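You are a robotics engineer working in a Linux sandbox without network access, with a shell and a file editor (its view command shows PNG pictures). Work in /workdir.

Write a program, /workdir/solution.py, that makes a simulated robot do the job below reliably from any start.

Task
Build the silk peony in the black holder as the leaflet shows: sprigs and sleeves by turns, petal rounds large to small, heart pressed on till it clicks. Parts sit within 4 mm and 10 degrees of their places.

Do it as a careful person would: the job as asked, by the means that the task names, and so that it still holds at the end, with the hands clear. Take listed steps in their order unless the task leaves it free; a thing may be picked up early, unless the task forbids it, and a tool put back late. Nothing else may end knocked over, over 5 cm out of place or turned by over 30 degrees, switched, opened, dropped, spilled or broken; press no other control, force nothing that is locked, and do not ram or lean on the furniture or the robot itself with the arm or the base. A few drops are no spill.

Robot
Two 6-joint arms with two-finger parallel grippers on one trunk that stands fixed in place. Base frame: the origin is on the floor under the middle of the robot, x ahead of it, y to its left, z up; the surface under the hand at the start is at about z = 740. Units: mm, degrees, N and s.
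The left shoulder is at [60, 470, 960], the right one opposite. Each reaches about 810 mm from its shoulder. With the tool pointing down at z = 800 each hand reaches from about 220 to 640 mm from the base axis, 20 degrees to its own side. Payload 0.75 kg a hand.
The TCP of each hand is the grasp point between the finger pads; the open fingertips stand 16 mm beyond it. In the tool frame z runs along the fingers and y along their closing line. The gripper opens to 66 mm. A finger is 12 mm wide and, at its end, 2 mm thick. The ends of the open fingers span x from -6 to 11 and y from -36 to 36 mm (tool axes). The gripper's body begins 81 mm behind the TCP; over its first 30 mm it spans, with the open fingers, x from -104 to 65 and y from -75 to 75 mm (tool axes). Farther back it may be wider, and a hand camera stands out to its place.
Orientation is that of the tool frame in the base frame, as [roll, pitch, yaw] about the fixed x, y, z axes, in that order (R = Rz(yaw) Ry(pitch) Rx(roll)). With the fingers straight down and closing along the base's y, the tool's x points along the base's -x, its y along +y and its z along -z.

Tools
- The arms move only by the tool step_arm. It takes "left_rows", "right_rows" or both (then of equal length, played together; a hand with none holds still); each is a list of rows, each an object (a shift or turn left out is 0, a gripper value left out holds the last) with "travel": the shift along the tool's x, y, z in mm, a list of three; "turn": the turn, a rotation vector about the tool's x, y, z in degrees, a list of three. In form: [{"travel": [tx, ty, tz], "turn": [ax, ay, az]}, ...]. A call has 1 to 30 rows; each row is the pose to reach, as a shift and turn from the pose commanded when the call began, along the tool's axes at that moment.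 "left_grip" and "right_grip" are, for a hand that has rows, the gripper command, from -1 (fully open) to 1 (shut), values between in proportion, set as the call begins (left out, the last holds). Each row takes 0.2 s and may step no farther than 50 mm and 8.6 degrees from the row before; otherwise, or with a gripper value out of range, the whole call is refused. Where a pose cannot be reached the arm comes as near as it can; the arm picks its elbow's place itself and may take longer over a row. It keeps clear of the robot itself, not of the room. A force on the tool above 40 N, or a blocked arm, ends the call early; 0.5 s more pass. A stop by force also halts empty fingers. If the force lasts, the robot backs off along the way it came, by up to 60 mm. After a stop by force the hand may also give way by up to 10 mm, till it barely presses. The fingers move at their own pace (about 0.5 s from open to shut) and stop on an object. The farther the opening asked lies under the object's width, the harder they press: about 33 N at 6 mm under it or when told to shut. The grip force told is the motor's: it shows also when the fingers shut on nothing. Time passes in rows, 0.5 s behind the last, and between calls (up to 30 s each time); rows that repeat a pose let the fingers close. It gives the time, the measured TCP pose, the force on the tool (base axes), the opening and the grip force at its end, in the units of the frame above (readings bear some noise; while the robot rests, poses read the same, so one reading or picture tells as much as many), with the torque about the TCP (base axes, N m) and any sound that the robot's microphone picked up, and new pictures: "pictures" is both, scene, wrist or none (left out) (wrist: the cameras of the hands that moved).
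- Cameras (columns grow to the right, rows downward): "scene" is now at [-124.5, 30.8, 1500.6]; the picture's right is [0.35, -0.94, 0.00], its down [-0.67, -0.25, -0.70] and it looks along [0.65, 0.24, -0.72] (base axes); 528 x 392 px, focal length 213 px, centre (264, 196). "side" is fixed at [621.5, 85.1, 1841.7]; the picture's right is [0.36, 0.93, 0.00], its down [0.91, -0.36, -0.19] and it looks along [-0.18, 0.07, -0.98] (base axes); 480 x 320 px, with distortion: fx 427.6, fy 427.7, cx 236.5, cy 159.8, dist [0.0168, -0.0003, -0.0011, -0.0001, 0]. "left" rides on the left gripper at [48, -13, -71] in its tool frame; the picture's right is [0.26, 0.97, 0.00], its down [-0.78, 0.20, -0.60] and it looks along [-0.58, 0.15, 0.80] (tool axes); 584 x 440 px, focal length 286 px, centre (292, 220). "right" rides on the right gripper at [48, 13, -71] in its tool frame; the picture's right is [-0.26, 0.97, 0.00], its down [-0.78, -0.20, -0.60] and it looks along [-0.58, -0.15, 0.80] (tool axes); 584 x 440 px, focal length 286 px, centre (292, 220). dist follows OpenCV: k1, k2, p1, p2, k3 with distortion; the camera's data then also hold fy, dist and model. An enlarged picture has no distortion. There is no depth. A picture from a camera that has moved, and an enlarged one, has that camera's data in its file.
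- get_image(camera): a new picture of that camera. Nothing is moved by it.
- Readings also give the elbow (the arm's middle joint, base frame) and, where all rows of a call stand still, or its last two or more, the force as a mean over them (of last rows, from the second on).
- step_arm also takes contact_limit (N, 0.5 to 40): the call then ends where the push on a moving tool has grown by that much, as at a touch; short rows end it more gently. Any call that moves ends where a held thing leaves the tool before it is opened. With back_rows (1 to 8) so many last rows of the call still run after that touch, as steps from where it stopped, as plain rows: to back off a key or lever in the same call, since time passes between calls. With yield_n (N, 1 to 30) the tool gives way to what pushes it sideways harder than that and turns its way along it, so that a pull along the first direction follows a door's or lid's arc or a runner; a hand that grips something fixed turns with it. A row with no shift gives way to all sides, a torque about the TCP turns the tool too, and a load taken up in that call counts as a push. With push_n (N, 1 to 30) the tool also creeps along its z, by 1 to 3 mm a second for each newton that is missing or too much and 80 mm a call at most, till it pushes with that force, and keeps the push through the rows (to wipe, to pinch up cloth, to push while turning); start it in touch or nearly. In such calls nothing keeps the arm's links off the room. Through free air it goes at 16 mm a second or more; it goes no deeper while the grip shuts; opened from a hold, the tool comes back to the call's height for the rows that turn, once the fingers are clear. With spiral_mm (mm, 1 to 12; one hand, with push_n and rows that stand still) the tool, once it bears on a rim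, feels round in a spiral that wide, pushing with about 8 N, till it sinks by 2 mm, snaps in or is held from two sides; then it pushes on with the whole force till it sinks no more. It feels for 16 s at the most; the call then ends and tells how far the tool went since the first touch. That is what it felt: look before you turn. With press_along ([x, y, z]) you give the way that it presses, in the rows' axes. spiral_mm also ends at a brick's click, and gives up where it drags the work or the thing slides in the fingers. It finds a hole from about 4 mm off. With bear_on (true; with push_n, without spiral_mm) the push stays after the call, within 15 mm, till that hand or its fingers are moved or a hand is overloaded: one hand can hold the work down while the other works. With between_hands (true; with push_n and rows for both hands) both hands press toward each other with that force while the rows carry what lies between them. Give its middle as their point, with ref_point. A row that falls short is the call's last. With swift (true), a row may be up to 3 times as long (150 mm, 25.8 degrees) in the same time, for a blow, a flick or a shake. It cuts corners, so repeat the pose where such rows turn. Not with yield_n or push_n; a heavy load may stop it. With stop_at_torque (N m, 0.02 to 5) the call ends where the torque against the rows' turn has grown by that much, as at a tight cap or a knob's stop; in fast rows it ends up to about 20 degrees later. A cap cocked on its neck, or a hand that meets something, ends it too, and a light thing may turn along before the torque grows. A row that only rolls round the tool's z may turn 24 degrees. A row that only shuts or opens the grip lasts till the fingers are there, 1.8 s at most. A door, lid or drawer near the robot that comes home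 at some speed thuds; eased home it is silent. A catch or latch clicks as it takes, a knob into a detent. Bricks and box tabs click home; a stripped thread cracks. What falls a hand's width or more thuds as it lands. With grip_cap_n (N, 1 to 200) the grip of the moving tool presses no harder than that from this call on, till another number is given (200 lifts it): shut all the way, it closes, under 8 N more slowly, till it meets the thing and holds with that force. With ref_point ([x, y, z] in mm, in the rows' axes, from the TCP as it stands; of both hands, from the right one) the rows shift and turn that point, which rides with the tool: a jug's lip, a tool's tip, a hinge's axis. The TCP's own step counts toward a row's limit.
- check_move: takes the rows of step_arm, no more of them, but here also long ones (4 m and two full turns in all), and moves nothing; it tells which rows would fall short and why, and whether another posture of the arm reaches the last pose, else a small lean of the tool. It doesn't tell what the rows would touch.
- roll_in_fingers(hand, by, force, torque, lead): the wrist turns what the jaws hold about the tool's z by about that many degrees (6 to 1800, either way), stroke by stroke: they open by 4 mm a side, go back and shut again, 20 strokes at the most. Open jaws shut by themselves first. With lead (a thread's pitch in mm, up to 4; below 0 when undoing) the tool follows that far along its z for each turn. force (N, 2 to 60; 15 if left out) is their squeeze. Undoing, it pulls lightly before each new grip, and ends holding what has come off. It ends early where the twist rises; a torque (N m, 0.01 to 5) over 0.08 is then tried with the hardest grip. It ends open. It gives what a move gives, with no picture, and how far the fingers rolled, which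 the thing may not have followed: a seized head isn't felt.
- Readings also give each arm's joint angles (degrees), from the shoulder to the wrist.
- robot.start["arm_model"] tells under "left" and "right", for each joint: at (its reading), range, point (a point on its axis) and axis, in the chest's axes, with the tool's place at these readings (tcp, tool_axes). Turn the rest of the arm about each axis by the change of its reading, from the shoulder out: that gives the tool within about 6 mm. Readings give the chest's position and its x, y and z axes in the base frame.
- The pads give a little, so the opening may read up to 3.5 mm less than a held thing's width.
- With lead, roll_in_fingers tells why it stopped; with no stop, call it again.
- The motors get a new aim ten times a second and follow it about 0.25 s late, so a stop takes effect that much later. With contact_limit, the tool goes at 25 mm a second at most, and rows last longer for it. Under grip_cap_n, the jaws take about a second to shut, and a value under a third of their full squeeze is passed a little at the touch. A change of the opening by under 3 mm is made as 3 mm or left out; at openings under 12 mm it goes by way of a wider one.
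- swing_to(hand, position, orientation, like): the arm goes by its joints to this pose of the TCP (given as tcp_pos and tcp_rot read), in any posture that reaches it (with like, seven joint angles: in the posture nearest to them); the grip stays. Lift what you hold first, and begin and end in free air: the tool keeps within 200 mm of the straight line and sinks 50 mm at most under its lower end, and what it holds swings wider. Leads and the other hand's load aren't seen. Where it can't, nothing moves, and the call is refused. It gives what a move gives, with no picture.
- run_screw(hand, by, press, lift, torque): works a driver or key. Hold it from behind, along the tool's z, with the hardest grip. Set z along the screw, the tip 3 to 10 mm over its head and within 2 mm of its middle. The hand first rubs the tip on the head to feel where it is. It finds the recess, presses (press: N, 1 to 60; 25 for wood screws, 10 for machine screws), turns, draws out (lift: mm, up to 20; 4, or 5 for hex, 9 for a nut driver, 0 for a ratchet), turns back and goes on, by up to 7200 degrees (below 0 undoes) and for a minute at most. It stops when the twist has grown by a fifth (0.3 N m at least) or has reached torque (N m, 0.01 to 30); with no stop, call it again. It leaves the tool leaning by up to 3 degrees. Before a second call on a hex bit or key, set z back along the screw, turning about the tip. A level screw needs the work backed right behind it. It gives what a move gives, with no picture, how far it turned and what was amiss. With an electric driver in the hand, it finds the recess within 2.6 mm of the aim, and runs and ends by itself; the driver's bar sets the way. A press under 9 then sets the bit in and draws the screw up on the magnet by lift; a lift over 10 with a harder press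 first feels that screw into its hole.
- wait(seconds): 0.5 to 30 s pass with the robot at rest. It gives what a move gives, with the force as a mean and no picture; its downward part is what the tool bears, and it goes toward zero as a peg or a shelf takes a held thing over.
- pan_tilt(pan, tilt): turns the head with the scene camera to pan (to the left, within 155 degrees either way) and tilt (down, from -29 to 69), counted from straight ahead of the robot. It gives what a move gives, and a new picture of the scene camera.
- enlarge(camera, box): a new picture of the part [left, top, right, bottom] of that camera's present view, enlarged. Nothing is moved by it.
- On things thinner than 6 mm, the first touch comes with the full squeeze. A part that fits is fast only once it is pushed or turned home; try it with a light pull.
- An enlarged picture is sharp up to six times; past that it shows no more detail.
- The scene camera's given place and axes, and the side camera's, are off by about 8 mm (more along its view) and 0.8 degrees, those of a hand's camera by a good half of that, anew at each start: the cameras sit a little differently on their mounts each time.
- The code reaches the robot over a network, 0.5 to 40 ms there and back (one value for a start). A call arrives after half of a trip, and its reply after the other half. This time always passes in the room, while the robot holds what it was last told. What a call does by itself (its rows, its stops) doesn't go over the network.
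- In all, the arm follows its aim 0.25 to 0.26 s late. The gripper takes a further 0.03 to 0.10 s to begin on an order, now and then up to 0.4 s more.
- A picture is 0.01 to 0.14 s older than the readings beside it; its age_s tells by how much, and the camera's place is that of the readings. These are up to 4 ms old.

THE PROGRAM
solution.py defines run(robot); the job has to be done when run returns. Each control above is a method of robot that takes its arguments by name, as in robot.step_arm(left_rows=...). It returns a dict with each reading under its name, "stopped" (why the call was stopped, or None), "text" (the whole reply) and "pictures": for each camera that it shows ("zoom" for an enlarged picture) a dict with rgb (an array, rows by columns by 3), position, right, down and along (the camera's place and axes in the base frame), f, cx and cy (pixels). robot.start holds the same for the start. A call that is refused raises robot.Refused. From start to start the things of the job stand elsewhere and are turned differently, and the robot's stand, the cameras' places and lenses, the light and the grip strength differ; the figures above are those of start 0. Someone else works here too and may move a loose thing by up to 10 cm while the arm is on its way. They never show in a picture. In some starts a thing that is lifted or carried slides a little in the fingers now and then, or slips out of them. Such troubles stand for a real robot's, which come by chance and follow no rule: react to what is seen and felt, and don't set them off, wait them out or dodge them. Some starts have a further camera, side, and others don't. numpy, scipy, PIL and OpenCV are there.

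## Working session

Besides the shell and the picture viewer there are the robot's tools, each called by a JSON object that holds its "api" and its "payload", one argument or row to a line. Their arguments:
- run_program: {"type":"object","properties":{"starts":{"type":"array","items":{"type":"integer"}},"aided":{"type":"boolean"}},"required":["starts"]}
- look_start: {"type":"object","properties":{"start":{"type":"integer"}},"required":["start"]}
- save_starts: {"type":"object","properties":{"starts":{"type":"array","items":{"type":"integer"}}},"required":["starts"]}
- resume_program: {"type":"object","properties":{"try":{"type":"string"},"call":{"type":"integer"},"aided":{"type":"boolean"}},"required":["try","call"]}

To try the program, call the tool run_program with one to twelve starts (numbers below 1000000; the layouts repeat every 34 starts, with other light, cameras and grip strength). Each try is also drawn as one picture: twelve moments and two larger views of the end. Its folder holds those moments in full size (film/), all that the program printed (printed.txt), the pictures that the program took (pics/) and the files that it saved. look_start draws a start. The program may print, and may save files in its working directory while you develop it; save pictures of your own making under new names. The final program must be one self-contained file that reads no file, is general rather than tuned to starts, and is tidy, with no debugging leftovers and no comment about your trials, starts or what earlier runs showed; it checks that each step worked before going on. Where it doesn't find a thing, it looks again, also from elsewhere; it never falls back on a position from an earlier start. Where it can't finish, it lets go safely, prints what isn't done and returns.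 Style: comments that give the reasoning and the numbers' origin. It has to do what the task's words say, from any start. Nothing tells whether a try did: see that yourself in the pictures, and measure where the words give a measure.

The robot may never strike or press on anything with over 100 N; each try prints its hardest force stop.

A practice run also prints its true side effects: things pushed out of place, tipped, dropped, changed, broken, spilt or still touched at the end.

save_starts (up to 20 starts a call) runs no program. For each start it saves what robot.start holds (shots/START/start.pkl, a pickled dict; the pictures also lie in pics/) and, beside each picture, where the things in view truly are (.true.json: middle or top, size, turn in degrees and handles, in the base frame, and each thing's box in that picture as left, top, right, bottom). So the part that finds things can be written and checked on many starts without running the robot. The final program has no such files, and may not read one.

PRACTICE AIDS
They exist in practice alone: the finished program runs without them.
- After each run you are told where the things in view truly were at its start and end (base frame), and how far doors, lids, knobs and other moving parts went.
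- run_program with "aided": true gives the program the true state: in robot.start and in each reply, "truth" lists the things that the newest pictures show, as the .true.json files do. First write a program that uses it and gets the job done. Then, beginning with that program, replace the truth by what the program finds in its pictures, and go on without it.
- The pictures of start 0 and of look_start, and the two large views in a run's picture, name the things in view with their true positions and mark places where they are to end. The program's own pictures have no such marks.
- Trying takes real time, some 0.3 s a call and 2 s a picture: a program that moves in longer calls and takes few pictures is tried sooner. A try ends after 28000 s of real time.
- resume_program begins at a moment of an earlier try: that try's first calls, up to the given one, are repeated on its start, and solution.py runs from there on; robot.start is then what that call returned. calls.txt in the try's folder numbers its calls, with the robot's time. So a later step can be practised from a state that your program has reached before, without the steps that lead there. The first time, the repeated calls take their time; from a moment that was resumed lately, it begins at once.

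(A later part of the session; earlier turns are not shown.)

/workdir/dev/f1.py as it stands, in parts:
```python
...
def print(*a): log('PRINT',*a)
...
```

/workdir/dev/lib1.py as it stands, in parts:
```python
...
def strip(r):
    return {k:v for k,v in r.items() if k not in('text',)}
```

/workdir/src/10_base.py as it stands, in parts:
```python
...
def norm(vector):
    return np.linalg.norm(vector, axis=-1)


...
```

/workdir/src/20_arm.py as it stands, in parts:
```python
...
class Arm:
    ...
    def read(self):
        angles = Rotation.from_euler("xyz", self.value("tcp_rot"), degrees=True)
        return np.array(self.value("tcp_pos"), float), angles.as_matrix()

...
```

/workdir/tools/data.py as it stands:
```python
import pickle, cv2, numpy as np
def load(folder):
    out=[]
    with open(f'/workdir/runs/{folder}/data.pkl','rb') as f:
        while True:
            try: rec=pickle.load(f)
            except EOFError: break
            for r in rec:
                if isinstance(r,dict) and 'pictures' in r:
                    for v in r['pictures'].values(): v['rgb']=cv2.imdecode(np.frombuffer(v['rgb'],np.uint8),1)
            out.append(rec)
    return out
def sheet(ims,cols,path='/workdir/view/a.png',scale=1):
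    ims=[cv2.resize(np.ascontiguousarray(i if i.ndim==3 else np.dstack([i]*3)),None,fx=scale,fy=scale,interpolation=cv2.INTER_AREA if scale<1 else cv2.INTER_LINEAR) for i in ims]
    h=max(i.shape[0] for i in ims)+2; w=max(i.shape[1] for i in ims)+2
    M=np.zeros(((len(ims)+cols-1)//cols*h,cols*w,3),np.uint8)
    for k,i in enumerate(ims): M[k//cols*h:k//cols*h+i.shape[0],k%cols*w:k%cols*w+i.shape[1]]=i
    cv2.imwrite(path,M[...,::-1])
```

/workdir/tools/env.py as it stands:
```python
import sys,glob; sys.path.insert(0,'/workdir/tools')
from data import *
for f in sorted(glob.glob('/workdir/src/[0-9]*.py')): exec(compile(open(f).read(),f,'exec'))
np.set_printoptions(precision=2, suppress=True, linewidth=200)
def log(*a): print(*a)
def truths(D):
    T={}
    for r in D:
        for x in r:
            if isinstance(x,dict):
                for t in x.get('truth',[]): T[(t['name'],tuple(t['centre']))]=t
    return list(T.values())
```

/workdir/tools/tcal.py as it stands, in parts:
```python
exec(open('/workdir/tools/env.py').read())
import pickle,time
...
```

View /workdir/view/a.png

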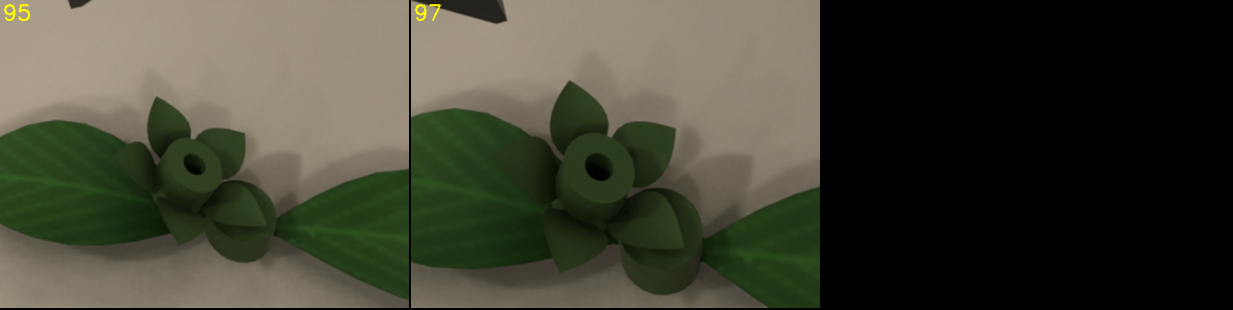

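```bash
cd /workdir; ls runs/051_start106; cat runs/051_start106/printed.txt | head; grep -ril "hardest" runs/051_start106 runs/051_start130 | head; tail -3 runs/051_start106/calls.txt; grep -n "^675\|^ *675" runs/051_start106/calls.txt; grep -h "gripped calyx" runs/05[01]*/log.txt | cut -c1-130; grep -h -B1 "gripped calyx" runs/05[01]*/log.txt | grep down | cut -c1-150
```

```text
calls.txt
data.pkl
film
film.png
log.txt
pics
printed.txt
solution.py
runs/051_start106/data.pkl
runs/051_start130/data.pkl
1376 1859.8 s step_arm
1377 1864.6 s step_arm
1378 1864.6 s enlarge
675:675 961.0 s step_arm
647 947s gripped calyx 11.3 -62.77946817867477 40 [-0.67  0.   -0.74] [14.53 -0.   21.79]
663 926s gripped calyx 11.9 -55.277825271225744 18 [-0.32 -0.   -0.95] [12.59 -0.   23.02]
632 882s gripped calyx 11.5 21.855129074577324 18 [-0.31 -0.   -0.95] [10.88 -0.   22.83]
660 919s gripped calyx 11.5 -74.2824717483511 34 [-0.58  0.   -0.82] [12.62 -0.   22.38]
831 1097s gripped calyx 11.4 37.877985176298374 18 [-0.32 -0.   -0.95] [10.   -0.   22.64]
856 1131s gripped calyx 11.4 -53.8144903774593 24 [-0.42 -0.   -0.91] [12.6   0.   22.55]
675 967s gripped calyx 11.2 18.39287147737838 18 [-0.3  -0.   -0.95] [ 9.75  0.   23.39]
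703 1006s gripped calyx 11.8 -55.36708141759369 18 [-0.34 -0.   -0.94] [ 9.59 -0.   24.07]
654 940s gripped calyx 11.4 20.422184309449147 18 [-0.32  0.   -0.95] [10.6   0.   23.43]
682 978s gripped calyx 11.8 -53.27706138940322 18 [-0.33  0.   -0.94] [ 8.35 -0.   23.76]
567 818s gripped calyx 11.2 23.28787815435361 18 [-0.31  0.   -0.95] [11.5   0.   24.05]
595 856s gripped calyx 11.9 -55.16611603887843 24 [-0.42 -0.   -0.91] [ 9.58 -0.   22.35]
543 787s gripped calyx 11.5 35.26342241281123 18 [-0.31 -0.   -0.95] [10.17  0.   23.32]
571 825s gripped calyx 11.8 -57.766493377540755 24 [-0.44 -0.   -0.9 ] [11.08 -0.   22.32]
665 949s gripped calyx 11.3 21.8137359910457 18 [-0.32 -0.   -0.95] [12.23  0.   23.51]
716 1010s gripped calyx 11.8 1.2642436220948667 37 [-0.62 -0.   -0.78] [13.1  0.  22.5]
600 850s gripped calyx 11.3 65.52562302103857 18 [-0.32 -0.   -0.95] [10.11  0.   23.51]
629 888s gripped calyx 11.5 -31.1134182330893 18 [-0.33 -0.   -0.94] [10.21  0.   23.18]
648 895s gripped calyx 11.5 36.1113526498784 18 [-0.33 -0.   -0.94] [ 9.09 -0.   23.68]
676 931s gripped calyx 11.2 -52.94038192333067 24 [-0.43  0.   -0.9 ] [10.59  0.   22.44]
708 1075s gripped calyx 11.5 19.445045975422282 18 [-0.35  0.   -0.94] [11.39 -0.   23.41]
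735 1113s gripped calyx 11.9 -43.79213632861176 34 [-0.58 -0.   -0.82] [13.32  0.   21.97]
538 798s gripped calyx 11.6 18.202935050052094 24 [-0.42  0.   -0.91] [10.95  0.   23.19]
566 837s gripped calyx 11.7 -43.94374148256534 24 [-0.44 -0.   -0.9 ] [11.42  0.   23.18]
677 978s gripped calyx 11.0 23.213566882459602 18 [-0.31  0.   -0.95] [11.18  0.   23.52]
705 1015s gripped calyx 11.9 -29.71507165059778 30 [-0.52 -0.   -0.86] [12.3   0.   22.92]
307 440s gripped calyx 0.0 31.820470865356395 18 [-0.32 -0.   -0.95] [ 3.68  0.   20.4 ]
620 881s gripped calyx 11.9 -10.55678482358934 30 [-0.52 -0.   -0.85] [12.31  0.   22.43]
601 870s gripped calyx 11.5 -0.4652762958933039 18 [-0.33 -0.   -0.94] [10.04 -0.   23.31]
632 910s gripped calyx 11.2 -77.90648621175237 37 [-0.63  0.   -0.78] [13.28 -0.   22.82]
646 946s down [-1.66  1.41 -2.38] [-1.65 -1.27 -0.37] [6.5 5.3 6.1 7.6 7.7 5.5 7.5 5.  5.9 7.2]
662 925s down [-2.06  2.37 -1.13] [-0.63 -0.35 -0.35] [3.2 4.1 3.8 3.  2.8 4.  6.6 8.  8.5 9.9]
631 882s down [-1.8  -1.12 -0.18] [-0.13 -0.31  0.06] [4.3 5.2 3.9 2.5 3.2 3.8 4.3 4.8 6.7 8.1]
659 918s down [-1.31  1.8  -1.56] [-1.01 -0.73  0.77] [5.3 6.5 6.  5.3 5.5 7.6 9.6 6.4 5.5 4.3]
830 1096s down [-0.74 -0.96 -0.16] [ 0.28 -0.61 -0.14] [3.7 3.5 3.1 2.6 3.7 3.2 2.8 4.4 7.  6. ]
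855 1130s down [-1.62  1.79 -0.87] [-0.6  -0.45  0.3 ] [2.5 4.4 2.7 4.6 4.3 3.4 5.4 5.9 5.7 6.8]
674 966s down [-0.13 -0.51 -0.26] [-0.39  0.59  0.02] [3.9 4.8 3.2 3.4 2.9 3.4 4.9]
702 1005s down [-0.46  0.2  -1.16] [-1.32 -0.87  0.03] [3.2 2.8 2.9 3.2 2.1 3.1 3.6 6.6 7.4 7.3]
653 939s down [-0.79  0.08 -0.64] [ 0.11 -0.52 -0.01] [4.6 4.3 5.3 4.1 4.9 4.  7.2]
681 977s down [-0.35 -0.8  -0.85] [-0.98 -0.8  -0.03] [3.8 3.6 4.3 3.2 3.8 3.5 5.2 6.9 5.9 7.1]
566 818s down [-1.72 -0.6  -1.42] [ 0.22 -0.14  0.23] [ 4.2  5.8  4.2  5.7  4.5  4.6 10.4]
594 855s down [-0.69 -0.43  0.6 ] [-0.81 -0.55  0.14] [4.1 3.5 3.4 2.2 4.  3.3 4.8 4.1 4.8]
542 786s down [-0.87 -0.54 -0.53] [ 0.15 -0.22 -0.06] [ 3.9  4.3  3.2  2.4  3.2  4.3  4.9  6.   9.7 10.2]
570 824s down [-1.92  1.05 -0.64] [-1.74 -1.18 -0.15] [3.  3.1 2.4 3.2 3.4 4.9 6.9 6.  8.3 5.9]
664 948s down [-2.99 -0.4  -1.57] [ 0.13 -0.64  0.36] [ 3.7  4.9  3.9  3.8  4.7  7.2  6.1  7.  11.9]
715 1009s down [-0.77  1.21 -1.52] [-0.88 -1.46  0.11] [3.5 3.7 5.5 4.  4.1 6.4 8.5 7.5 7.3 6.2]
599 849s down [ 0.71 -0.21 -1.08] [ 0.29 -0.17 -0.18] [ 4.4  3.8  4.8  3.5  4.2  5.7 11.7]
628 887s down [-0.91  0.62 -0.64] [-1.66 -0.91 -0.1 ] [3.9 4.2 5.  5.  5.2 4.9 6.9 8.1 7.4 8.1]
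647 894s down [-0.23 -0.11 -0.91] [ 0.7  -1.01  0.08] [3.4 3.4 3.5 3.8 3.9 4.3 4.2 5.5 5.4 6.5]
675 930s down [-0.76  1.24 -0.68] [-1.09 -1.3  -0.13] [4.3 3.6 4.7 4.1 4.4 5.  4.  3.5 6.2 5.3]
707 1074s down [-1.85 -0.41 -1.25] [ 0.68 -1.88  0.24] [ 3.5  4.5  4.9  4.9  5.4  5.4  8.9 12.2]
734 1112s down [-0.56  2.6  -1.37] [-1.44 -0.56 -0.02] [4.7 5.7 6.5 6.6 6.2 5.  5.8 4.6 5.8 5.1]
537 797s down [-1.31 -0.02 -1.12] [ 0.37 -0.62 -0.18] [3.2 3.4 2.4 3.5 3.4 2.2 3.3 2.9 4.6 4.9]
565 836s down [-0.23  1.53 -0.86] [-1.82 -0.87  0.17] [3.9 4.9 4.  4.2 4.7 3.9 7.2 9.2 7.9 7.1]
676 977s down [-0.61  0.05 -0.74] [0.26 0.34 0.02] [3.8 3.8 3.4 4.1 4.9 5.3 4.1]
704 1014s down [-0.65  1.6  -1.31] [-0.76 -0.93 -0.43] [4.7 4.2 3.4 4.1 5.2 5.4 4.  4.  7.1 6.1]
306 439s down [-0.17 -1.    1.35] [ 0.92 -1.33  0.57] [3.4 4.3 3.8 4.8 3.6 6.3 7.  4.2 3.3 3.9]
619 880s down [-1.22  0.68 -0.91] [-1.2  -1.25 -0.36] [3.6 3.9 3.5 4.9 3.  4.3 4.9 7.1 7.3 7.2]
600 869s down [-1.05 -0.72 -0.58] [-0.08 -1.4   0.35] [2.9 2.7 2.9 4.  4.3 3.8 4.1 4.1 7.2 6.7]
631 909s down [-1.62  0.87 -2.91] [-1.97 -1.26  0.2 ] [4.7 5.3 5.6 5.7 6.6 7.3 5.8 5.4 5.9 7.2]
```

```bash
cd /workdir; cat > /tmp/t2.py <<'E'
import pickle,re,glob,sys
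for run in sorted(glob.glob('/workdir/runs/0[45]*')):
    try: f=open(run+'/data.pkl','rb')
    except: continue
    while True:
        try: r=pickle.load(f)
        except Exception: break
        if r[0]=='step_arm' and r[3].get('stopped'):
            t=r[3]['text']; print(run[-12:],r[1],{k:v for k,v in r[2].items()},r[3]['stopped'][:70],re.findall(r'[^\n]*hardest[^\n]*',t)[:1])
E
python3 /tmp/t2.py | cut -c1-330 | tail -30
```

```text
/050_start96 181 {} stopped in row 1 (right hand): the force on the tool passed its limit  ['stops so far: 1, the hardest at 40 N']
051_start106 675 {'right_grip': 0.4545454545454546} stopped in row 1 (right hand): the force on the tool passed its limit  ['stops so far: 1, the hardest at 40 N']
051_start130 105 {'grip_cap_n': 200, 'right_grip': 1.0} stopped in row 1 (right hand): the force on the tool passed its limit  ['stops so far: 1, the hardest at 40 N']
054_start130 160 {} stopped in row 1 (left hand): the held thing left the tool; the comman ['stops so far: 1, the hardest at 40 N']
```

```bash
cd /workdir; cat dev/x1.py; cat dev/r.py; cat runs/054_start130/log.txt | cut -c1-220 | tail -75; cat tools/presses.py
```

```text
def tr(B,tag):
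    r=B.robot.get_image(camera='right')
    log(tag,[(t['name'][:9],t['centre'],{k:v for k,v in t.items() if 'tilt' in k or 'lean' in k}) for t in r.get('truth',[]) if t['name'] in('flower heart','flower stem')])
    B.right.look(B.tip+3*UP,60)
def press(self,foot,aim,axes):
    arm=self.left
    for _ in range(3): lack=self.sink(foot,aim,2.5,axes)
    for _ in range(5): lack=self.sink(foot,aim+(self.ring-self.tip)*[1,1,0],0,axes)
    log('seated',lack,arm.value('wrist_force')); tr(self,'held')
    self.tip=at_height(self.ring,TIP)
Florist.press=press
def push(self):
    arm,heart=self.left,Part('heart',self.tip)
    grasp=Grasp(heart,0,77.6); grasp.foot=np.array([12,0,1.3])-9.5*grasp.up
    yaw,axes=next(filter(None,(self.threading_pose(heart,grasp,bend,False) for bend in (40,29,22))))
    log('yaw',yaw,azimuth_of(arm.outward(self.tip)))
    arm.set_opening(8)
    self.travel(arm,arm.solve(self.tip+self.over(HOVER+10)-axes@grasp.foot,axes))
    self.travel(self.right,self.watch)
    lack=self.line_up(grasp.foot,self.tip+4*UP,axes,1)
    log('over',lack,arm.joints()); tr(self,'over')
    for k in range(40):
        if self.link.clicked or norm(arm.value("wrist_force"))>37 or lack[2]>10: break
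        lack=self.sink(grasp.foot,self.tip,2.5,axes)
        log('press',lack,arm.value('wrist_force'),arm.opening())
        if k%6==5: tr(self,'pressing')
    tr(self,'end')
    for _ in range(36):
        if arm.point(grasp.foot)[2]<TIP+6: arm.approach(grasp.foot,at_height(self.tip,arm.point(grasp.foot)[2]+3),axes)
    tr(self,'eased')
    arm.leave(HOVER*UP)
def main(robot):
    B=resumed(robot); B.fetch('heart',0); B.thread(); B.watch=B.right.joints(); tr(B,'free'); B.park(B.right); push(B); B.confirm(); log('DONE')
def run(robot): guarded(main,robot)
import base64,zlib
ST=pickle.loads(zlib.decompress(base64.b64decode(b'eJzt1n2QnHV9APC73B1JIPJmpICQXmtHDyHHXS6EBKvPllM2cCZIQEQkXO5l73bD5fayt0de8CQgeZNVsTwZhlStFZRiLa0oApa6N8KUZkgs9aXIOFpICC9CQ1ChMtKxz+6ze7nLhTCdzhQ78/n8sfc8z+/7/b18n99v9zbUb9t7ZE3ZaNhUOCKVy2Vzw2HhhMGRVUPrmjt7srlU86qRgXymK5frWhcWZnXmUj3ZweF8bqQnH94cFhrKkWFh+mBvHHJz2FGzMWyv7Q43h8vCpo7ajmkdx28K0w2Fht78uqFUKWla38Jw65a4va5Q+6fh0qVLL/hdpPzRUZMPu7ee21hbU3PfnI3PX3Tfd4unXfHZ773c9EDw2G1D7z3ysR8G18y+K/nk+l8HD77cFLX8R3F19PS2oZeDvrJfFl+4qJRZl4jb9wbbby3ZUaz2F+ffEMT3bxuL2x+v3P8yKLXOvuux4MjygPeOj1/tr3R3xWd/UJnHt4q7dpbMGIvbXw1eKf15+bXisnKH+4Ny+hV1iTg+rPZXmcdDlb+3B6XR52x8S6J8O3tfUF7X/j8eq8b9YTngx8Xq/MKoUoWGNelMPhWWXmD9QKovH6br09NLLyE9s/oK6qKbo6Oyzz9Q9vTxhyh6+6xEzfHtY7sa2mvm7Ts37j2X6U//7/qs+c4ftG9IH9Ve0/hyuc+RQsNwviuXL095+nA+OzSU6g2XFurzqbX58LLvT6upyWdWpc5pbGluObK0os58z1DnUHb4nMaPtc1b2LzgjMbWttbSn0ULz25uXX4gJpfNRzGtZy9qnn9G49yW5rOiyIVRL5WQNbnMcL6zL5vrSZXCmluioNbm1ji0ElPqKZtbPVKKaClFRB+t5c/5lYj+XCaacK5zTaY3nz6nccGC6ixLDdXex6e+MpsZzDd2DfYPpErzP6s879azSp/l7he2Nc+rXrY2LzqjMYqoziU10J1dU5rp/AWl9rYF5YDWeW1tpSWVX8yk0rTFK5o/v3lhFNbSNq+5bWJYXJ25pfKcVS3P3Ep94qjJBapGlHttaV5QjZpYormlwsTlKQe1tFajDlWmAy0T6xQ/nVqoltJam1sr1YlmXa5ZdL9wUenzrJbmRdXBxivVdlapRHPbzl4Qp89vLa2uJ50azjdGZcrkM9nBeNrxa4+CFi1oORDTtbY8erw5qu9/+RmVvdB68IPq0+XLj0ynunobh7oGz2jMZwby5d0TVW/+wqgxjLZ2tKHDZE1FYdbEbR0uD5uSifzW0nfQ9mRixXBbSTLxmZ+UvlV2pSZER68wju4bKLcli0/EPUZPNpQvUoVjD97r5YxgfyWw+NKt8UDV1FTh6Mk7vxxfnWoyuGH9k8m7Zl+TDG6PL1KF46eegzCZ+FA8gcIxBx2GCcs+bsqRiFdz/s54NYkz2+K1j4+euKTSNOHJukqhzh+rzH/CaYn7605UYq/+YvkXIZm4+f2V2LdMOjaV0rfE4WPdJ1W6vumPyvOYFF6t/VjfUKWS1dqPjdf+uCnnqJwyHlkcfwt72iojHHPQoYoTbj+o6MniDdXqv/UQ52tC+Y89+JBNqP/xU49a5QVsqBSsacoLuPjpuITB/ZV9k7j0vEpRzx+urOGoCacw7nDFa/FrG1tT7fnm3upum3wa4/VWO98wPu5nqrtzwsksxU7azOPTrF6kJu/dg+MmN0+JS0Wzm3yO47NTfX2JxdVJzRjK9ORHctGUSj9iDcM9qcH4J3jG+Lpe/ydz4Rv9ZJ5Y/ofig1e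Oxf9YvBCUR+29JfHGP8m9UXbXvA+3vPvOT8ZZNfuL1XWWs+t7s2teb3Kl5Ll3f+HFO/7pmeKmy3/4wJ7Zo8UVV18454SVe4vx0F0D2cH+w2RXooO57ac8v3vB+uCYo+756rqHn4mza/uifbry0XgvTutZG90NbajerYvu0pW7hq7+VOdwmAzuOPK9Q7c9dmShLtffPXXUJVtqlxw7raNuc7msI60T/6n8+CH/qdywbmYNAAAAAAAAAAAAAAAAAAAAAAAAAAAAAAAAAAAAAAAAAAAAAAAAAAAAAAAAAAAAAAAAAAAAAAAAAAAAAAAAAAAAAAAAAAAAAAAAAAAAAAAAAAAAAAAAAAAAAAAAAAAAAAAAAAAAAAAAAAAAAAAAAAAAAAAAAAAAAAAAAAAAAAAAAAAAAAAAAAAAAAAAAAAAAAAAAAAAAAAAAAAAAAAAAAAAAAAAAAAAAAAAAAAAAAAAAAAAAAAAAAAAAAAAAAAAAAAAAAAAAAAAAAAAAAAAAAAAAAAAAAAAAAAAAAAAAAAAAAAAAAAAAAAAAAAAAAAAAAAAAAAAAAAAAAAAAAAAAAAAAAAAAAAAAAAAAAAAAAAAAAAAAAAAAAAAAAAAAAAAAAAAAAAAAAAAAAAAAAAAAAAAAAAAAAAAAAAAAAAAAAAAAAAAAAAAAAAAAAAAAAAAAAAAAAAAAAAAAAAAAAAAAAAAAAAAAAAAAAAAAAAAAAAAAAAAAAAAAAAAAAAAAAAAAAAAAAAAAAAAAAAAAAAAAAAAAAAAAAAAAAAAAAAAAAAAAAAAAAAAAAAAAAAAAAAAAAAAAAAAAAAAAAAAAAAAAAAAAAAAAAAAAAAAAAAAAAAAAAAAAAAAAAAAAAAAAAAAAAAAAAAAAAAAAAAAAAAAAAAAAAAAAAAAAAAAAAAAAAAAAAAAAAAAAAAAAAAAAAAAAAAAAAAAAAAAAAAAAAAAAAAAAAAAAAAAAAAAAAAAAAAAAAAAAAAAAAAAAAAAAAAAAAAAAAAAAAAAAAAAAAAAAAAAAAAAAAAAAAAAAPx/tK27Nr4I82H3SKEhl+lP58PRsKkwYyg7nMlnsoNhuj49vaNmY5ieuTlcFjZ11HbURTe9W9tP7CtZsDpR/tu3YmzXzsj7PpcodVbt6/Wzn5p96o69waPBhXNOWLnkV/uC/HnhK0d0bimWs+t7s2sON/Tqr9/403TNc0Emu3/jjkt2FO9866Pv/8n+3UE8dNdAdrD/MNmNPfsuP/d9u4Pdz227e9bqh4r3vO23j+zb8Vx56PRoMrH65+UVFab1rA2TiVyiXKLobl10d9WG+K6hqz/VORwmgztP2Hz6tFkXpK+bMt6S+2qXLJ7WUbc5TG/Zem7iwaPenJcMAAAAAAAAAAAAAAAAAAAAAAAAAAAAAAAAAAAAAAAAAAAAAAAAAAAAAAAAAAAAAAAAAAAAAAAAAAAAAAAAAAAAAAAAAAAAAAAAAAAAAAAAAAAAAAAAAAAAAAAAAAAAAAAAAAAAAAAAAAAAAAAAAAAAAAAAAAAAAAAAAAAAAAAAAAAAAAAAAAAAAAAAAAAAAAAAAAAAAAAAAAAAAAAAAAAAAAAAAAAAAAAAAAAAAAAAAAAAAAAAAAAAAAAAAAAAAAAAAAAAAAAAAAAAAAAAAAAAAAAAAAAAAAAAAAAAAAAAAAAAAAAAAAAAAAAAAAAAAAAAAAAAAAAAAAAAAAAAAAAAAAAAAAAAAAAAAAAAAAAAAAAAAAAAAAAAAAAAAAAAAAAAAAAAAAAAAAAAAAAAAAAAAAAAAAAAAAAAAAAAAAAAAAAAAAAAAAAAAAAAAAAAAAAAAAAAAAAAAAAAAAAAAAAAAAAAAAAAAAAAAAAAAAAAAAAAAAAAAAAAAAAAAAAAAAAAAAAAAAAAAAAAAAAAAAAAAAAAAAAAAAAAAAAAAAAAAAAAAAAAAAAAAAAAAAAAAAAAAAAAAAAAAAAAAAAAAAAAAAAAAAAAAAAAAAAAAAAAAAAAAAAAAAAAAAAAAAAAAAAAAAAAAAAAAAAAAAAAAAAAAAAAAAAAAAAAAAAAAAAAAAAAAAAAAAAAAAAAAAAAAAAAAAAAAAAAAAAAAAAAAAAAAAAAAAAAAAAAAAAAAAAAAAAAAAAAAAAAAAAAAAAAAAAAAAAAAAAAAAAAAAAAAAAAAAAAAAAAAAAAAAAAAAAAAAAAAAAAAAAAAAAAAAAAAAAAAAAAAAAAAAAAAAAAAAAAAAAAAAAAAAAAAAAAAAAAAAAAAAAAAAAAAAAAAAAAAAAAAAAAAAAAAAAAAAAAAAAAAAAAAAAAAAAAAAAAAAAAAAAAAAAAAAAAAAAAAAAAAAAAAAAAAAAAAAAAAAAAAAAAAAAAAAAAAAAAAAC8KbZ11cYXYT7sHinUD6T68uFo2FSYMZQ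dzuQz2cEwXZ+e3lGzMUzP3BwuC5s6ajvqopvere0nlhO3rE5svzWybnli187IlpsSpb4KDblMfzp/mOxTF/a/P5N9tBh85GPfKL6wL7jrJ51XXzhnU1DOru/Nrjnc0J8o3H/VzFefDS5Z9q4vbf37HcGFc05YueRXu+Pkhq6B7GD/YbIbe/Zdfu77dgef//I77n9t80PBSz07l3f883PFUnZ6NJlY/fO+ksK0nrVhMpFLlBca3a2L7q7aEN81dPWnOofDZPDll+787TMDN6avmzLekvtqlyye1lG3OUxv2Xpu4sGj3oQXDAAAAAAAAAAAAAAAAAAAAAAAAAAAAAAAAAAAAAAAAAAAAAAAAAAAAAAAAAAAAAAAAAAAAAAAAAAAAAAAAAAAAAAAAAAAAAAAAAAAAAAAAAAAAAAAAAAAAAAAAAAAAAAAAAAAAAAAAAAAAAAAAAAAAAAAAAAAAAAAAAAAAAAAAAAAAAAAAAAAAAAAAAAAAAAAAAAAAAAAAAAAAAAAAAAAAAAAAAAAAAAAAAAAAAAAAAAAAAAAAAAAAAAAAAAAAAAAAAAAAAAAAAAAAAAAAAAAAAAAAAAAAAAAAAAAAAAAAAAAAAAAAAAAAAAAAAAAAAAAAAAAAAAAAAAAAAAAAAAAAAAAAAAAAAAAAAAAAAAAAAAAAAAAAAAAAAAAAAAAAAAAAAAAAAAAAAAAAAAAAAAAAAAAAAAAAAAAAAAAAAAAAAAAAAAAAAAAAAAAAAAAAAAAAAAAAAAAAAAAAAAAAAAAAAAAAAAAAAAAAAAAAAAAAAAAAAAAAAAAAAAAAAAAAAAAAAAAAAAAAAAAAAAAAAAAAAAAAAAAAAAAAAAAAAAAAAAAAAAAAAAAAAAAAAAAAAAAAAAAAAAAAAAAAAAAAAAAAAAAAAAAAAAAAAAAAAAAAAAAAAAAAAAAAAAAAAAAAAAAAAAAAAAAAAAAAAAAAAAAAAAAAAAAAAAAAAAAAAAAAAAAAAAAAAAAAAAAAAAAAAAAAAAAAAAAAAAAAAAAAAAAAAAAAAAAAAAAAAAAAAAAAAAAAAAAAAAAAAAAAAAAAAAAAAAAAAAAAAAAAAAAAAAAAAAAAAAAAAAAAAAAAAAAAAAAAAAAAAAAAAAAAAAAAAAAAAAAAAAAAAAAAAAAAAAAAAAAAAAAAAAAAAAAAAAAAAAAAAAAAAAAAAAAAAAAAAAAAAAAAAAAAAAAAAAAAAAAAAAAAAAAAAAAAAAAAAAAAAAAAAAAAAAAAAAAAAAAAAAAAAAAAAAAAAAAAAAAAAAAAAAAAAAAAAAAAAAAvFm27aqNL8J82D1SqB/O9KbC0bCpMGMoO5zJZ7KDYbo+Pb2jZmOYnrk5XBY2ddR21EU3vVvbT+wreXowsWtn5IM98d+vfT5R6qvQkMv0p/OHyW576BvNg7f9uLjz2sXF0VP3FatTKmfX92bXHG7oY5+79+/qnnmh+JuL93zlLx76UfCWJ+be9KXf/GsxHrprIDvYf5jsH21/+tQ7nn00+LOXenYu77iv+OuBS0fv+va+cnZ6NJlYf/+tke2FaT1rw2Ri1U3leUV366K7nlcrbX2lu/X/0FYSzTczfKjFNsQjNr2tcMEv6ud/Luia9+GWd9/ZVjxz8LbaBxqWFee2n/L87gUnT158w6psb2ogLByR6+rNdEUXDV39qc7hMBn87d1zj760/qT0dVNGWpKoXfJEtMLNYXrL1nNrZkz/P95IAAAAAAAAAAAAAAAAAAAAAAAAAAAAAAAAAAAAAAAAAAAAAAAAAAAAAAAAAAAAAAAAAAAAAAAAAAAAAAAAAAAAAAAAAAAAAAAAAAAAAAAAAAAAAAAAAAAAAAAAAAAAAAAAAAAAAAAAAAAAAAAAAAAAAAAAAAAAAAAAAAAAAAAAAAAAAAAAAAAAAAAAAAAAAAAAAAAAAAAAAAAAAAAAAAAAAAAAAAAAAAAAAAAAAAAAAAAAAAAAAAAAAAAAAAAAAAAAAAAAAAAAAAAAAAAAAAAAAAAAAAAAAAAAAAAAAAAAAAAAAAAAAAAAAAAAAAAAAAAAAAAAAAAAAAAAAAAAAAAAAAAAAAAAAAAAAAAAAAAAAAAAAAAAAAAAAAAAAAAAAAAAAAAAAAAAAAAAAAAAAAAAAAAAAAAAAAAAAAAAAAAAAAAAAAAAAAAAAAAAAAAAAAAAAAAAAAAAAAAAAAAAAAAAAAAAAAAAAAAAAAAAAAAAAAAAAAAAAAAAAAAAAAAAAAAAAAAAAAAAAAAAAAAAAAAAAAAAAAAAAAAAAAAAAAAAAAAAAAAAAAAAAAAAAAAAAAAAAAAAAAAAAAAAAAAAAAD8vts2MiO+CPNh98hIYWZXblXnqmxvaiAcDZvS34o+CtO68uHysCmZOP/hu2avf3JxMnFmW1m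y2ksyccm/XNH08vc+mwxuX/9k8q7Z10RPrtk4576LXoiyvlN+kio05LoG+1Olrkq9jaWeqORWLlLlp5dXe7xow4Gn4+NUL8pPE+Oj9yUm9PA6/SYqTzs3HC42muVQNjOYr84ysbQ6xuiK+GJs8aydkV2pQzdPnuEbNHcvujWyPZm4+ot9JcnE6qPLF3Hz0CNxmROZPZWLwfMmNOf/qpK9YkEle+Cj5SeV5psrSSs+Wom7clOcnSrUd63NDFfXOKW6yeL+CbMMnjv2kdOu/OLbk8Gep/4z9V+f+unkRUzNntT8BtnFPX992br3Pn5tMnj2wR37HvntCcngwa+vnnX3tl9Uso95NZf8wKIoe++OU2fv+cdk8bz9R3z6vu88HDdfP3jLpy/89/ckizfseeCHl2/ckgxe/F3z4mfvmBOt8YjhgUxvqrzKrbFUoS7fMxTv5fymSs1WXF25eM9JcfEKM/PZ7EBn19rUeIWq9UgGFyzY/fwp7XOTwYbyqmbG01gyWlx87SN/Pj56MqjMJ15jJXb8abI4PsuR9KejI7bymNqamviIfbx0jK5IJpri2Uw4Yhc/HU80eKAccloycekHor9Nr0RZq5+PDtuy1Mrj4n5+j8/XypMPTHH8eIwdOFwTx5/SPHl6b9DcVRfv/7E111X2/+qbJjQPVYe86tZqc/ytVjk9H6o0dz1dPZr1E859vrLcse7KKIne/dUVvuPACqcUNhlMPFrFZ396Y7Tbv5kMnnrXsktWfC31Pzpab5AdPPUnPzvz5L/8bnS0Hj9h8+nTZiWLX7jlldNXPvPj18kOVnQv+cFLd74WN3/yZ6XgZ5PF6xseqL1t8MwJm3blGfEKq8dqZXN1++Zb41qOdZ9SLlYyseyd8XfOypYDVRk/TsVEPGJ0kM857eF1X70nHrr9zne3fHhe13itxucQN1diDzWzkegnrGG4JzWYCtP16ekdNRvD9MzN4bKwqaO2oy66ObowrW9huHVL/KwuffzSpUsv+F2k/NFRE/0Kbm0/8YjRR8+cO3rl2JYvn33j9698Jdi+Z+G9fatvSZR+JA/Rb0fdpnDlFdH6trYv/sTDv1i1OzUWLH3pI7/65jufKfa9Z8cdjffsDX79b8c/sfaBF4u3vNj+va+sv7f4s4s3n9P07LeDCzpPvubnX+ktvmPW/McX7d1bXJs7fcdJlz5TLA21KYy+xNakM/nDrWb+G61mVs3gie01Nce119xU217qNvoWzAwdusfKKk7Mbv9C4yXXXp+44+1/k8yPXhZv9kc/Uy5AoT6XGew/fH7b0kXf//gnr098atarn9q+/rJEbSl/xZZKfm82ej8dx440/zeNc3j2')))

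def resumed(robot):
    robot.start=ST['start']; dump('state',ST)
    B=Florist(robot); B.link.move('wait',seconds=0.5)
    B.scene,B.white,B.tip,B.ring,B.done=ST['scene'],ST['swhite'],ST['tip'],ST['ring'],ST['done']
    for arm,e in zip(B.arms,ST['errors']): arm.errors=e; arm.white=ST['white'][arm.side]; arm.settle()
    B.survey(B.scene_views())
    return B
45 1593s above 1 [-0.16 -0.33 -2.76]
46 1594s enter [-0.07 -0.35 -0.46] [3.3, -1.6, 4.4]
47 1595s enter [-0.57 -0.07  2.24] [2.7, -1.9, 4.9]
48 1596s enter [-0.14 -0.33  6.65] [4.4, -2.5, 4.9]
48 1596s led 1.287675713009504 [-0.14 -0.33  6.65]
56 1602s seated [-0.67 -0.47  7.05] [13.5, -10.0, 13.1]
57 1602s held [('flower st', [595.0, 100.0, 868.0], {'tilt': 0}), ('flower he', [596.0, 100.0, 988.0], {'tilt': 1})]
59 1603s opened 22 21.6
61 1604s free [('flower st', [595.0, 99.0, 868.0], {'tilt': 0}), ('flower he', [595.0, 99.0, 988.0], {'tilt': 0})]
62 1604s travel right [-14.23 -30.21 114.95   3.78  83.64  -1.69] 1
63 1609s yaw -64.94715732742456 -34.94715732742456
64 1610s travel left [  23.56   27.34   79.78   89.75   41.25 -103.62] 2
65 1614s travel right [ 66.55  39.54  40.77 -46.01  66.67  65.34] 1
78 1630s above 6 [ 0.16 -0.21 -2.59]
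78 1630s over [ 0.16 -0.21 -2.59] [  23.9    34.11   79.21   97.66   41.55 -113.94]
79 1630s over [('flower st', [595.0, 99.0, 868.0], {'tilt': 0}), ('flower he', [595.0, 99.0, 988.0], {'tilt': 0})]
81 1630s press [ 0.2  -0.01 -4.18] [-4.1, 2.0, 2.1] 7.3
82 1631s press [ 0.04 -0.14 -2.18] [-2.0, 0.5, 3.4] 7.3
83 1632s press [-0.57  0.05  0.14] [-1.3, 0.6, 3.5] 7.3
84 1633s press [-1.15  0.05  1.38] [3.4, -1.2, 3.9] 7.3
85 1633s press [0.27 0.7  1.9 ] [5.0, -1.8, 5.2] 7.5
86 1634s press [0.23 0.58 2.  ] [7.7, -2.9, 7.4] 7.5
87 1634s pressing [('flower st', [595.0, 99.0, 868.0], {'tilt': 0}), ('flower he', [594.0, 99.0, 988.0], {'tilt': 0})]
89 1635s press [0.1  0.43 2.11] [6.1, -1.6, 7.4] 7.5
90 1636s press [0.02 0.4  2.02] [8.6, -4.8, 9.6] 7.5
91 1636s press [0.44 0.15 2.09] [6.4, -2.0, 9.7] 7.5
92 1637s press [0.44 0.15 2.09] [4.5, -2.4, 10.1] 7.5
93 1638s press [-0.54 -0.36  2.11] [1.0, -0.6, 11.5] 7.6
94 1638s press [-0.45 -0.24  1.99] [-1.6, -0.5, 10.9] 7.7
95 1638s pressing [('flower st', [595.0, 99.0, 868.0], {'tilt': 0}), ('flower he', [594.0, 100.0, 988.0], {'tilt': 1})]
97 1639s press [-0.72 -0.23  2.01] [-0.8, 0.4, 12.4] 7.7
98 1640s press [0.19 0.16 2.11] [-0.8, 1.1, 14.2] 7.6
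99 1641s press [0.91 0.82 2.4 ] [-6.1, 2.5, 14.3] 7.7
100 1642s press [0.68 0.7  2.51] [-5.4, 3.1, 14.7] 7.7
101 1642s press [-0.23  0.12  2.79] [-6.6, 2.2, 15.6] 7.9
102 1643s press [-0.47  0.05  2.67] [-0.2, 1.3, 16.9] 7.9
103 1643s pressing [('flower st', [595.0, 99.0, 868.0], {'tilt': 0}), ('flower he', [594.0, 99.0, 987.0], {'tilt': 4})]
105 1644s press [-0.53 -0.01  2.69] [-2.1, 0.9, 18.8] 7.9
106 1644s press [-0.85  0.17  2.71] [0.6, -0.6, 19.4] 7.9
107 1645s press [-1.51  0.13  2.76] [4.4, -1.6, 20.2] 7.9
108 1646s press [-0.52  0.34  4.63] [4.1, -1.7, 20.7] 8.2
109 1647s press [-0.33  0.33  4.64] [7.8, -4.5, 22.4] 8.2
110 1647s press [-0.24  0.34  4.63] [6.1, -2.7, 23.7] 8.2
111 1647s pressing [('flower st', [594.0, 100.0, 868.0], {'tilt': 1}), ('flower he', [593.0, 100.0, 986.0], {'tilt': 6})]
113 1648s press [-0.56  0.21  4.65] [6.8, -3.5, 24.7] 8.2
114 1649s press [0.46 0.36 4.82] [0.7, -1.4, 24.5] 8.2
115 1650s press [0.37 0.07 4.82] [2.5, -2.7, 25.8] 8.2
116 1650s press [ 0.13 -0.16  4.72] [-1.3, 0.5, 28.1] 8.2
117 1651s press [ 0.03 -0.23  4.72] [-0.2, -0.5, 28.8] 8.2
118 1652s press [-0.36 -0.3   4.73] [2.2, -0.6, 28.5] 8.2
119 1652s pressing [('flower he', [593.0, 101.0, 986.0], {'tilt': 6})]
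121 1653s press [-0.2  -0.23  4.64] [-3.2, 2.5, 28.7] 8.2
122 1653s press [-0.18 -0.11  4.72] [-7.3, 1.9, 29.0] 8.2
123 1654s press [-0.31 -0.03  4.74] [-6.0, 3.7, 31.4] 8.2
124 1655s press [-0.24  0.16  4.74] [-10.2, 4.7, 31.6] 8.4
125 1656s press [-0.03  0.07  4.83] [-12.3, 6.4, 32.0] 8.4
126 1656s press [0.1  0.46 4.81] [-13.4, 6.0, 31.5] 8.4
127 1656s pressing [('flower he', [593.0, 100.0, 986.0], {'tilt': 7})]
129 1657s press [-0.01  0.56  4.81] [-15.6, 7.5, 32.4] 8.4
130 1658s press [-0.23  0.52  4.82] [-15.4, 6.8, 34.5] 8.4
131 1658s end [('flower he', [593.0, 100.0, 986.0], {'tilt': 7})]
160 1679s                              ~~~~^^^
  File "solution.py", line 1732, in push
    if arm.point(grasp.foot)[2]<TIP+6: arm.approach(grasp.foot,at_height(self.tip,arm.point(grasp.foot)[2]+3),axes)
                                       ~~~~~~~~~~~~^^^^^^^^^^^^^^^^^^^^^^^^^^^^^^^^^^^^^^^^^^^^^^^^^^^^^^^^^^^^^^^^
  File "solution.py", line 316, in approach
    self.shift(point - tcp - axes @ offset, turn_of(axes @ now.T), **options)
    ~~~~~~~~~~^^^^^^^^^^^^^^^^^^^^^^^^^^^^^^^^^^^^^^^^^^^^^^^^^^^^^^^^^^^^^^^
  File "solution.py", line 303, in shift
    self.play(poses, **options)
    ~~~~~~~~~^^^^^^^^^^^^^^^^^^
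  File "solution.py", line 271, in play
    raise Trouble(f"the {self.side} arm stopped short: {reply['stopped'] or 'out of reach'}")
<run_path>.Trouble: the left arm stopped short: stopped in row 1 (left hand): the held thing left the tool; the commanded pose is now the measured one

import glob,re,sys,numpy as np
for f in sorted(sum((glob.glob(f'/workdir/runs/{a}*/log.txt') for a in sys.argv[1:]),[])):
    cur=None
    for l in open(f):
        if 'gripped heart' in l: p=l.split(); g=(p[4],round(float(p[5])),p[6],re.findall(r'\[(.*?)\]',l)[1].split()); cur=[];base=[];snap=None
        if cur is None: continue
        v=[np.array(x.split(','  if ',' in x else None),float) for x in re.findall(r'\[([-\d\., ]+)\]',l)]
        if ' enter ' in l: base.append(v[1][2])
        if ' press ' in l: cur.append((v[0][2],v[1][2]))
        if 'snap' in l: snap=len(cur)
        if ' eased ' in l:
            c=np.array(cur); j=[k for k in range(3,len(c)) if c[k,0]-c[k-1,0]>0.6 and c[k,1]>13]
            print(f.split('/')[3],g,'base',np.round(np.median(base),1) if base else None,'CLICK' if snap is not None else 'no','F',c[-1,1],'depth',c[-1,0],'jumps',[(float(c[k-1,1]),float(c[k-1,0]),float(c[k,0])) for k in j][:3]); cur=None
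```

```bash
cd /workdir; cat > /tmp/t3.py <<'E'
exec(open('/workdir/tools/env.py').read())
ims=[]
for run,calls in [a.split(':') for a in sys.argv[1:]]:
    D=load(run)
    for c in map(int,calls.split(',')):
        P=[r for r in D if r[0]=='enlarge' and r[1]<=c and r[2]['camera']!='scene'][-2:]
        for r in P:
            I=list(r[3]['pictures'].values())[0]['rgb'].copy(); cv2.putText(I,run[-3:]+' '+str(r[1]),(4,28),0,1,(255,255,0),2); ims.append(I)
sheet(ims,4,scale=0.55)
E
python3 /tmp/t3.py 051_start105:1034 051_start130:957,307 051_start111:194,322 051_start106:423; f(){ echo "=== $1"; grep -n "" runs/$1/log.txt | awk -F'[: ]' -v a=$2 -v b=$3 '$2>=a && $2<=b' | cut -d: -f2- | grep -v "travel\|watch\|enter\|above\|led\|confirm\|survey" | cut -c1-170; }; f 051_start105 1030 1065; f 051_start130 295 307;  f 051_start130 955 980; f 051_start111 180 220;  f 051_start111 318 345; f 051_start106 410 450
```

```text
=== 051_start105
1034 1447s outline heart None None inf
1034 1447s TROUBLE the heart is not where it was
1055 1472s outline heart [388.17 -74.52 751.3 ] [ 0.04 -0.04  1.  ] 0.14600302367692936
1055 1472s inspect heart [388.17 -74.52 751.3 ] [ 3.19 -1.87 -4.7 ] 0.14600302367692936
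1061 1478s down [-0.07 -0.11  0.23] [0.33 0.06 0.03] [3.1 1.9 2.4 2.2 4.2 3. ]
1062 1479s gripped heart 14.4 -59.08380796850309 18 [-0.31  0.   -0.95] [ 7.94 -0.   25.3 ]
=== 051_start130
296 430s inspect calyx [ 488.7  -197.84  749.94] [  3.42   8.27 -12.06] 0.16083288136183777
306 439s down [-0.17 -1.    1.35] [ 0.92 -1.33  0.57] [3.4 4.3 3.8 4.8 3.6 6.3 7.  4.2 3.3 3.9]
307 440s gripped calyx 0.0 31.820470865356395 18 [-0.32 -0.   -0.95] [ 3.68  0.   20.4 ]
307 440s TROUBLE the calyx was not gripped
=== 051_start130
957 1373s TROUBLE the 42 mm petal round is not where it was
972 1383s relocate 42 mm petal round right [531.57  13.99 747.5 ] [415.   -3.  747.5] 30.74500814911339
977 1395s inspect 42 mm petal round [531.78  13.34 747.69] [ 0.22 -0.66  0.19] 0.0694295762592877
=== 051_start111
182 265s down [ 0.13  0.54 -0.32] [ 0.49 -0.79 -0.28] [2.8 3.9 3.5 2.9 4.  4.1 6.5]
190 281s inspect sprig [481.86 -39.53 743.87] [-5.14 -9.53 -4.63] 0.8118154953050861
193 284s down [ -0.94   1.25 -26.36] [-1.09 -0.88 -0.06] [-5.  -3.2  3.2]
194 285s gripped sprig 0.0 277.0 30 [-0.52  0.   -0.85] [22.67 -0.   40.2 ]
194 285s TROUBLE the sprig was not gripped
214 309s inspect sprig [481.25 -33.65 747.39] [-1.75 -0.65 -1.11] 0.1011870783232393
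=== 051_start111
322 462s TROUBLE the sprig is not where it was
337 471s relocate sprig right [ 511.  -206.   748.5] [487.  -39.  748.5] 88.0
342 482s inspect sprig [ 510.94 -207.07  748.7 ] [-0.06 -1.07  0.2 ] 0.14588427203268026
=== 051_start106
419 631s outline sleeve [496.53 139.75 760.85] [0.01 0.01 1.  ] 0.08716756019969683
419 631s inspect sleeve [496.53 139.75 760.85] [ 0.53 -1.25 -1.15] 0.08716756019969683
422 634s down [ -2.47   0.61 -24.69] [-0.81 -1.16  0.02] [-5.5 -3.9  3.1]
423 635s gripped sleeve 0.0 -112.03773540675036 24 [-0.41  0.   -0.91] [18.81 -0.   47.93]
423 635s TROUBLE the sleeve was not gripped
443 655s outline sleeve [497.03 139.41 761.06] [0.01 0.01 1.  ] 0.08232691563553973
443 655s inspect sleeve [497.03 139.41 761.06] [ 0.43 -1.5  -0.94] 0.08232691563553973
449 661s down [ 1.75 -1.27  1.26] [-0.88 -1.51 -0.07] [-5.7  0.   4.5  4.3  3.2  2.8]
450 662s gripped sleeve 9.8 -97.00795895045621 30 [-0.51  0.   -0.86] [ 9.67  0.   24.33]
```

View /workdir/view/a.png

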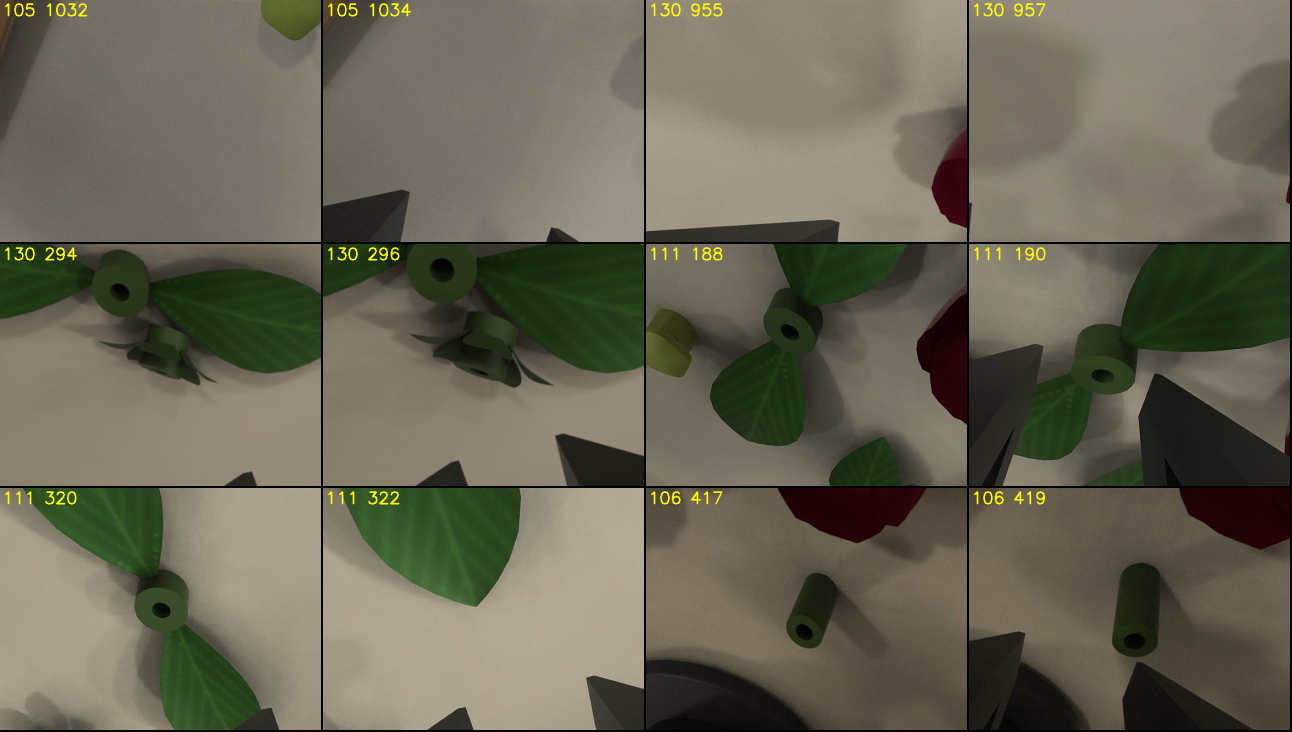

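```bash
cd /workdir; grep -E "did not stay|left the tool" runs/*/log.txt | grep -v "raise\|Trouble:" | cut -c1-170; for d in runs/*; do [ -f $d/log.txt ] && echo "$(basename $d):$(grep -c gripped $d/log.txt)"; done | awk -F: '$2>=8{n++; s+=$2; printf "%s ",$0} END{print "\n",n,s}'; grep -h "sight" runs/05[01]*/log.txt | grep -v TROUBLE | python3 -c "
import sys,re,numpy as np
for l in sys.stdin:
    v=re.findall(r'\[(.*?)\]',l)
    if len(v)==2:
        e=np.array(v[1].split(),float)
        if np.linalg.norm(e)>6.5: print(l.strip()[:140])
"
```

```text
runs/020_start1/log.txt:STOP stopped in row 6 (left hand): the held thing left the tool; the commanded pose is now the measured one
runs/029_start1/log.txt:129 183s TROUBLE the 42 mm petal round did not stay in the fingers
runs/031_start21/log.txt:212 301s TROUBLE the calyx did not stay in the fingers
runs/051_start106/log.txt:927 1293s TROUBLE the 84 mm petal round did not stay in the fingers
031_start21:8 035_start5:13 038_start5:21 039_start5:25 042_start1:28 042_start11:31 042_start22:19 042_start5:26 050_start100:29 050_start68:27 050_start70:28 050_start77:14 050_start89:24 050_start90:26 050_start96:15 051_start103:26 051_start105:23 051_start106:32 051_start110:29 051_start111:29 051_start116:31 051_start122:26 051_start127:30 051_start130:29 051_start133:28 
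 25 617
```

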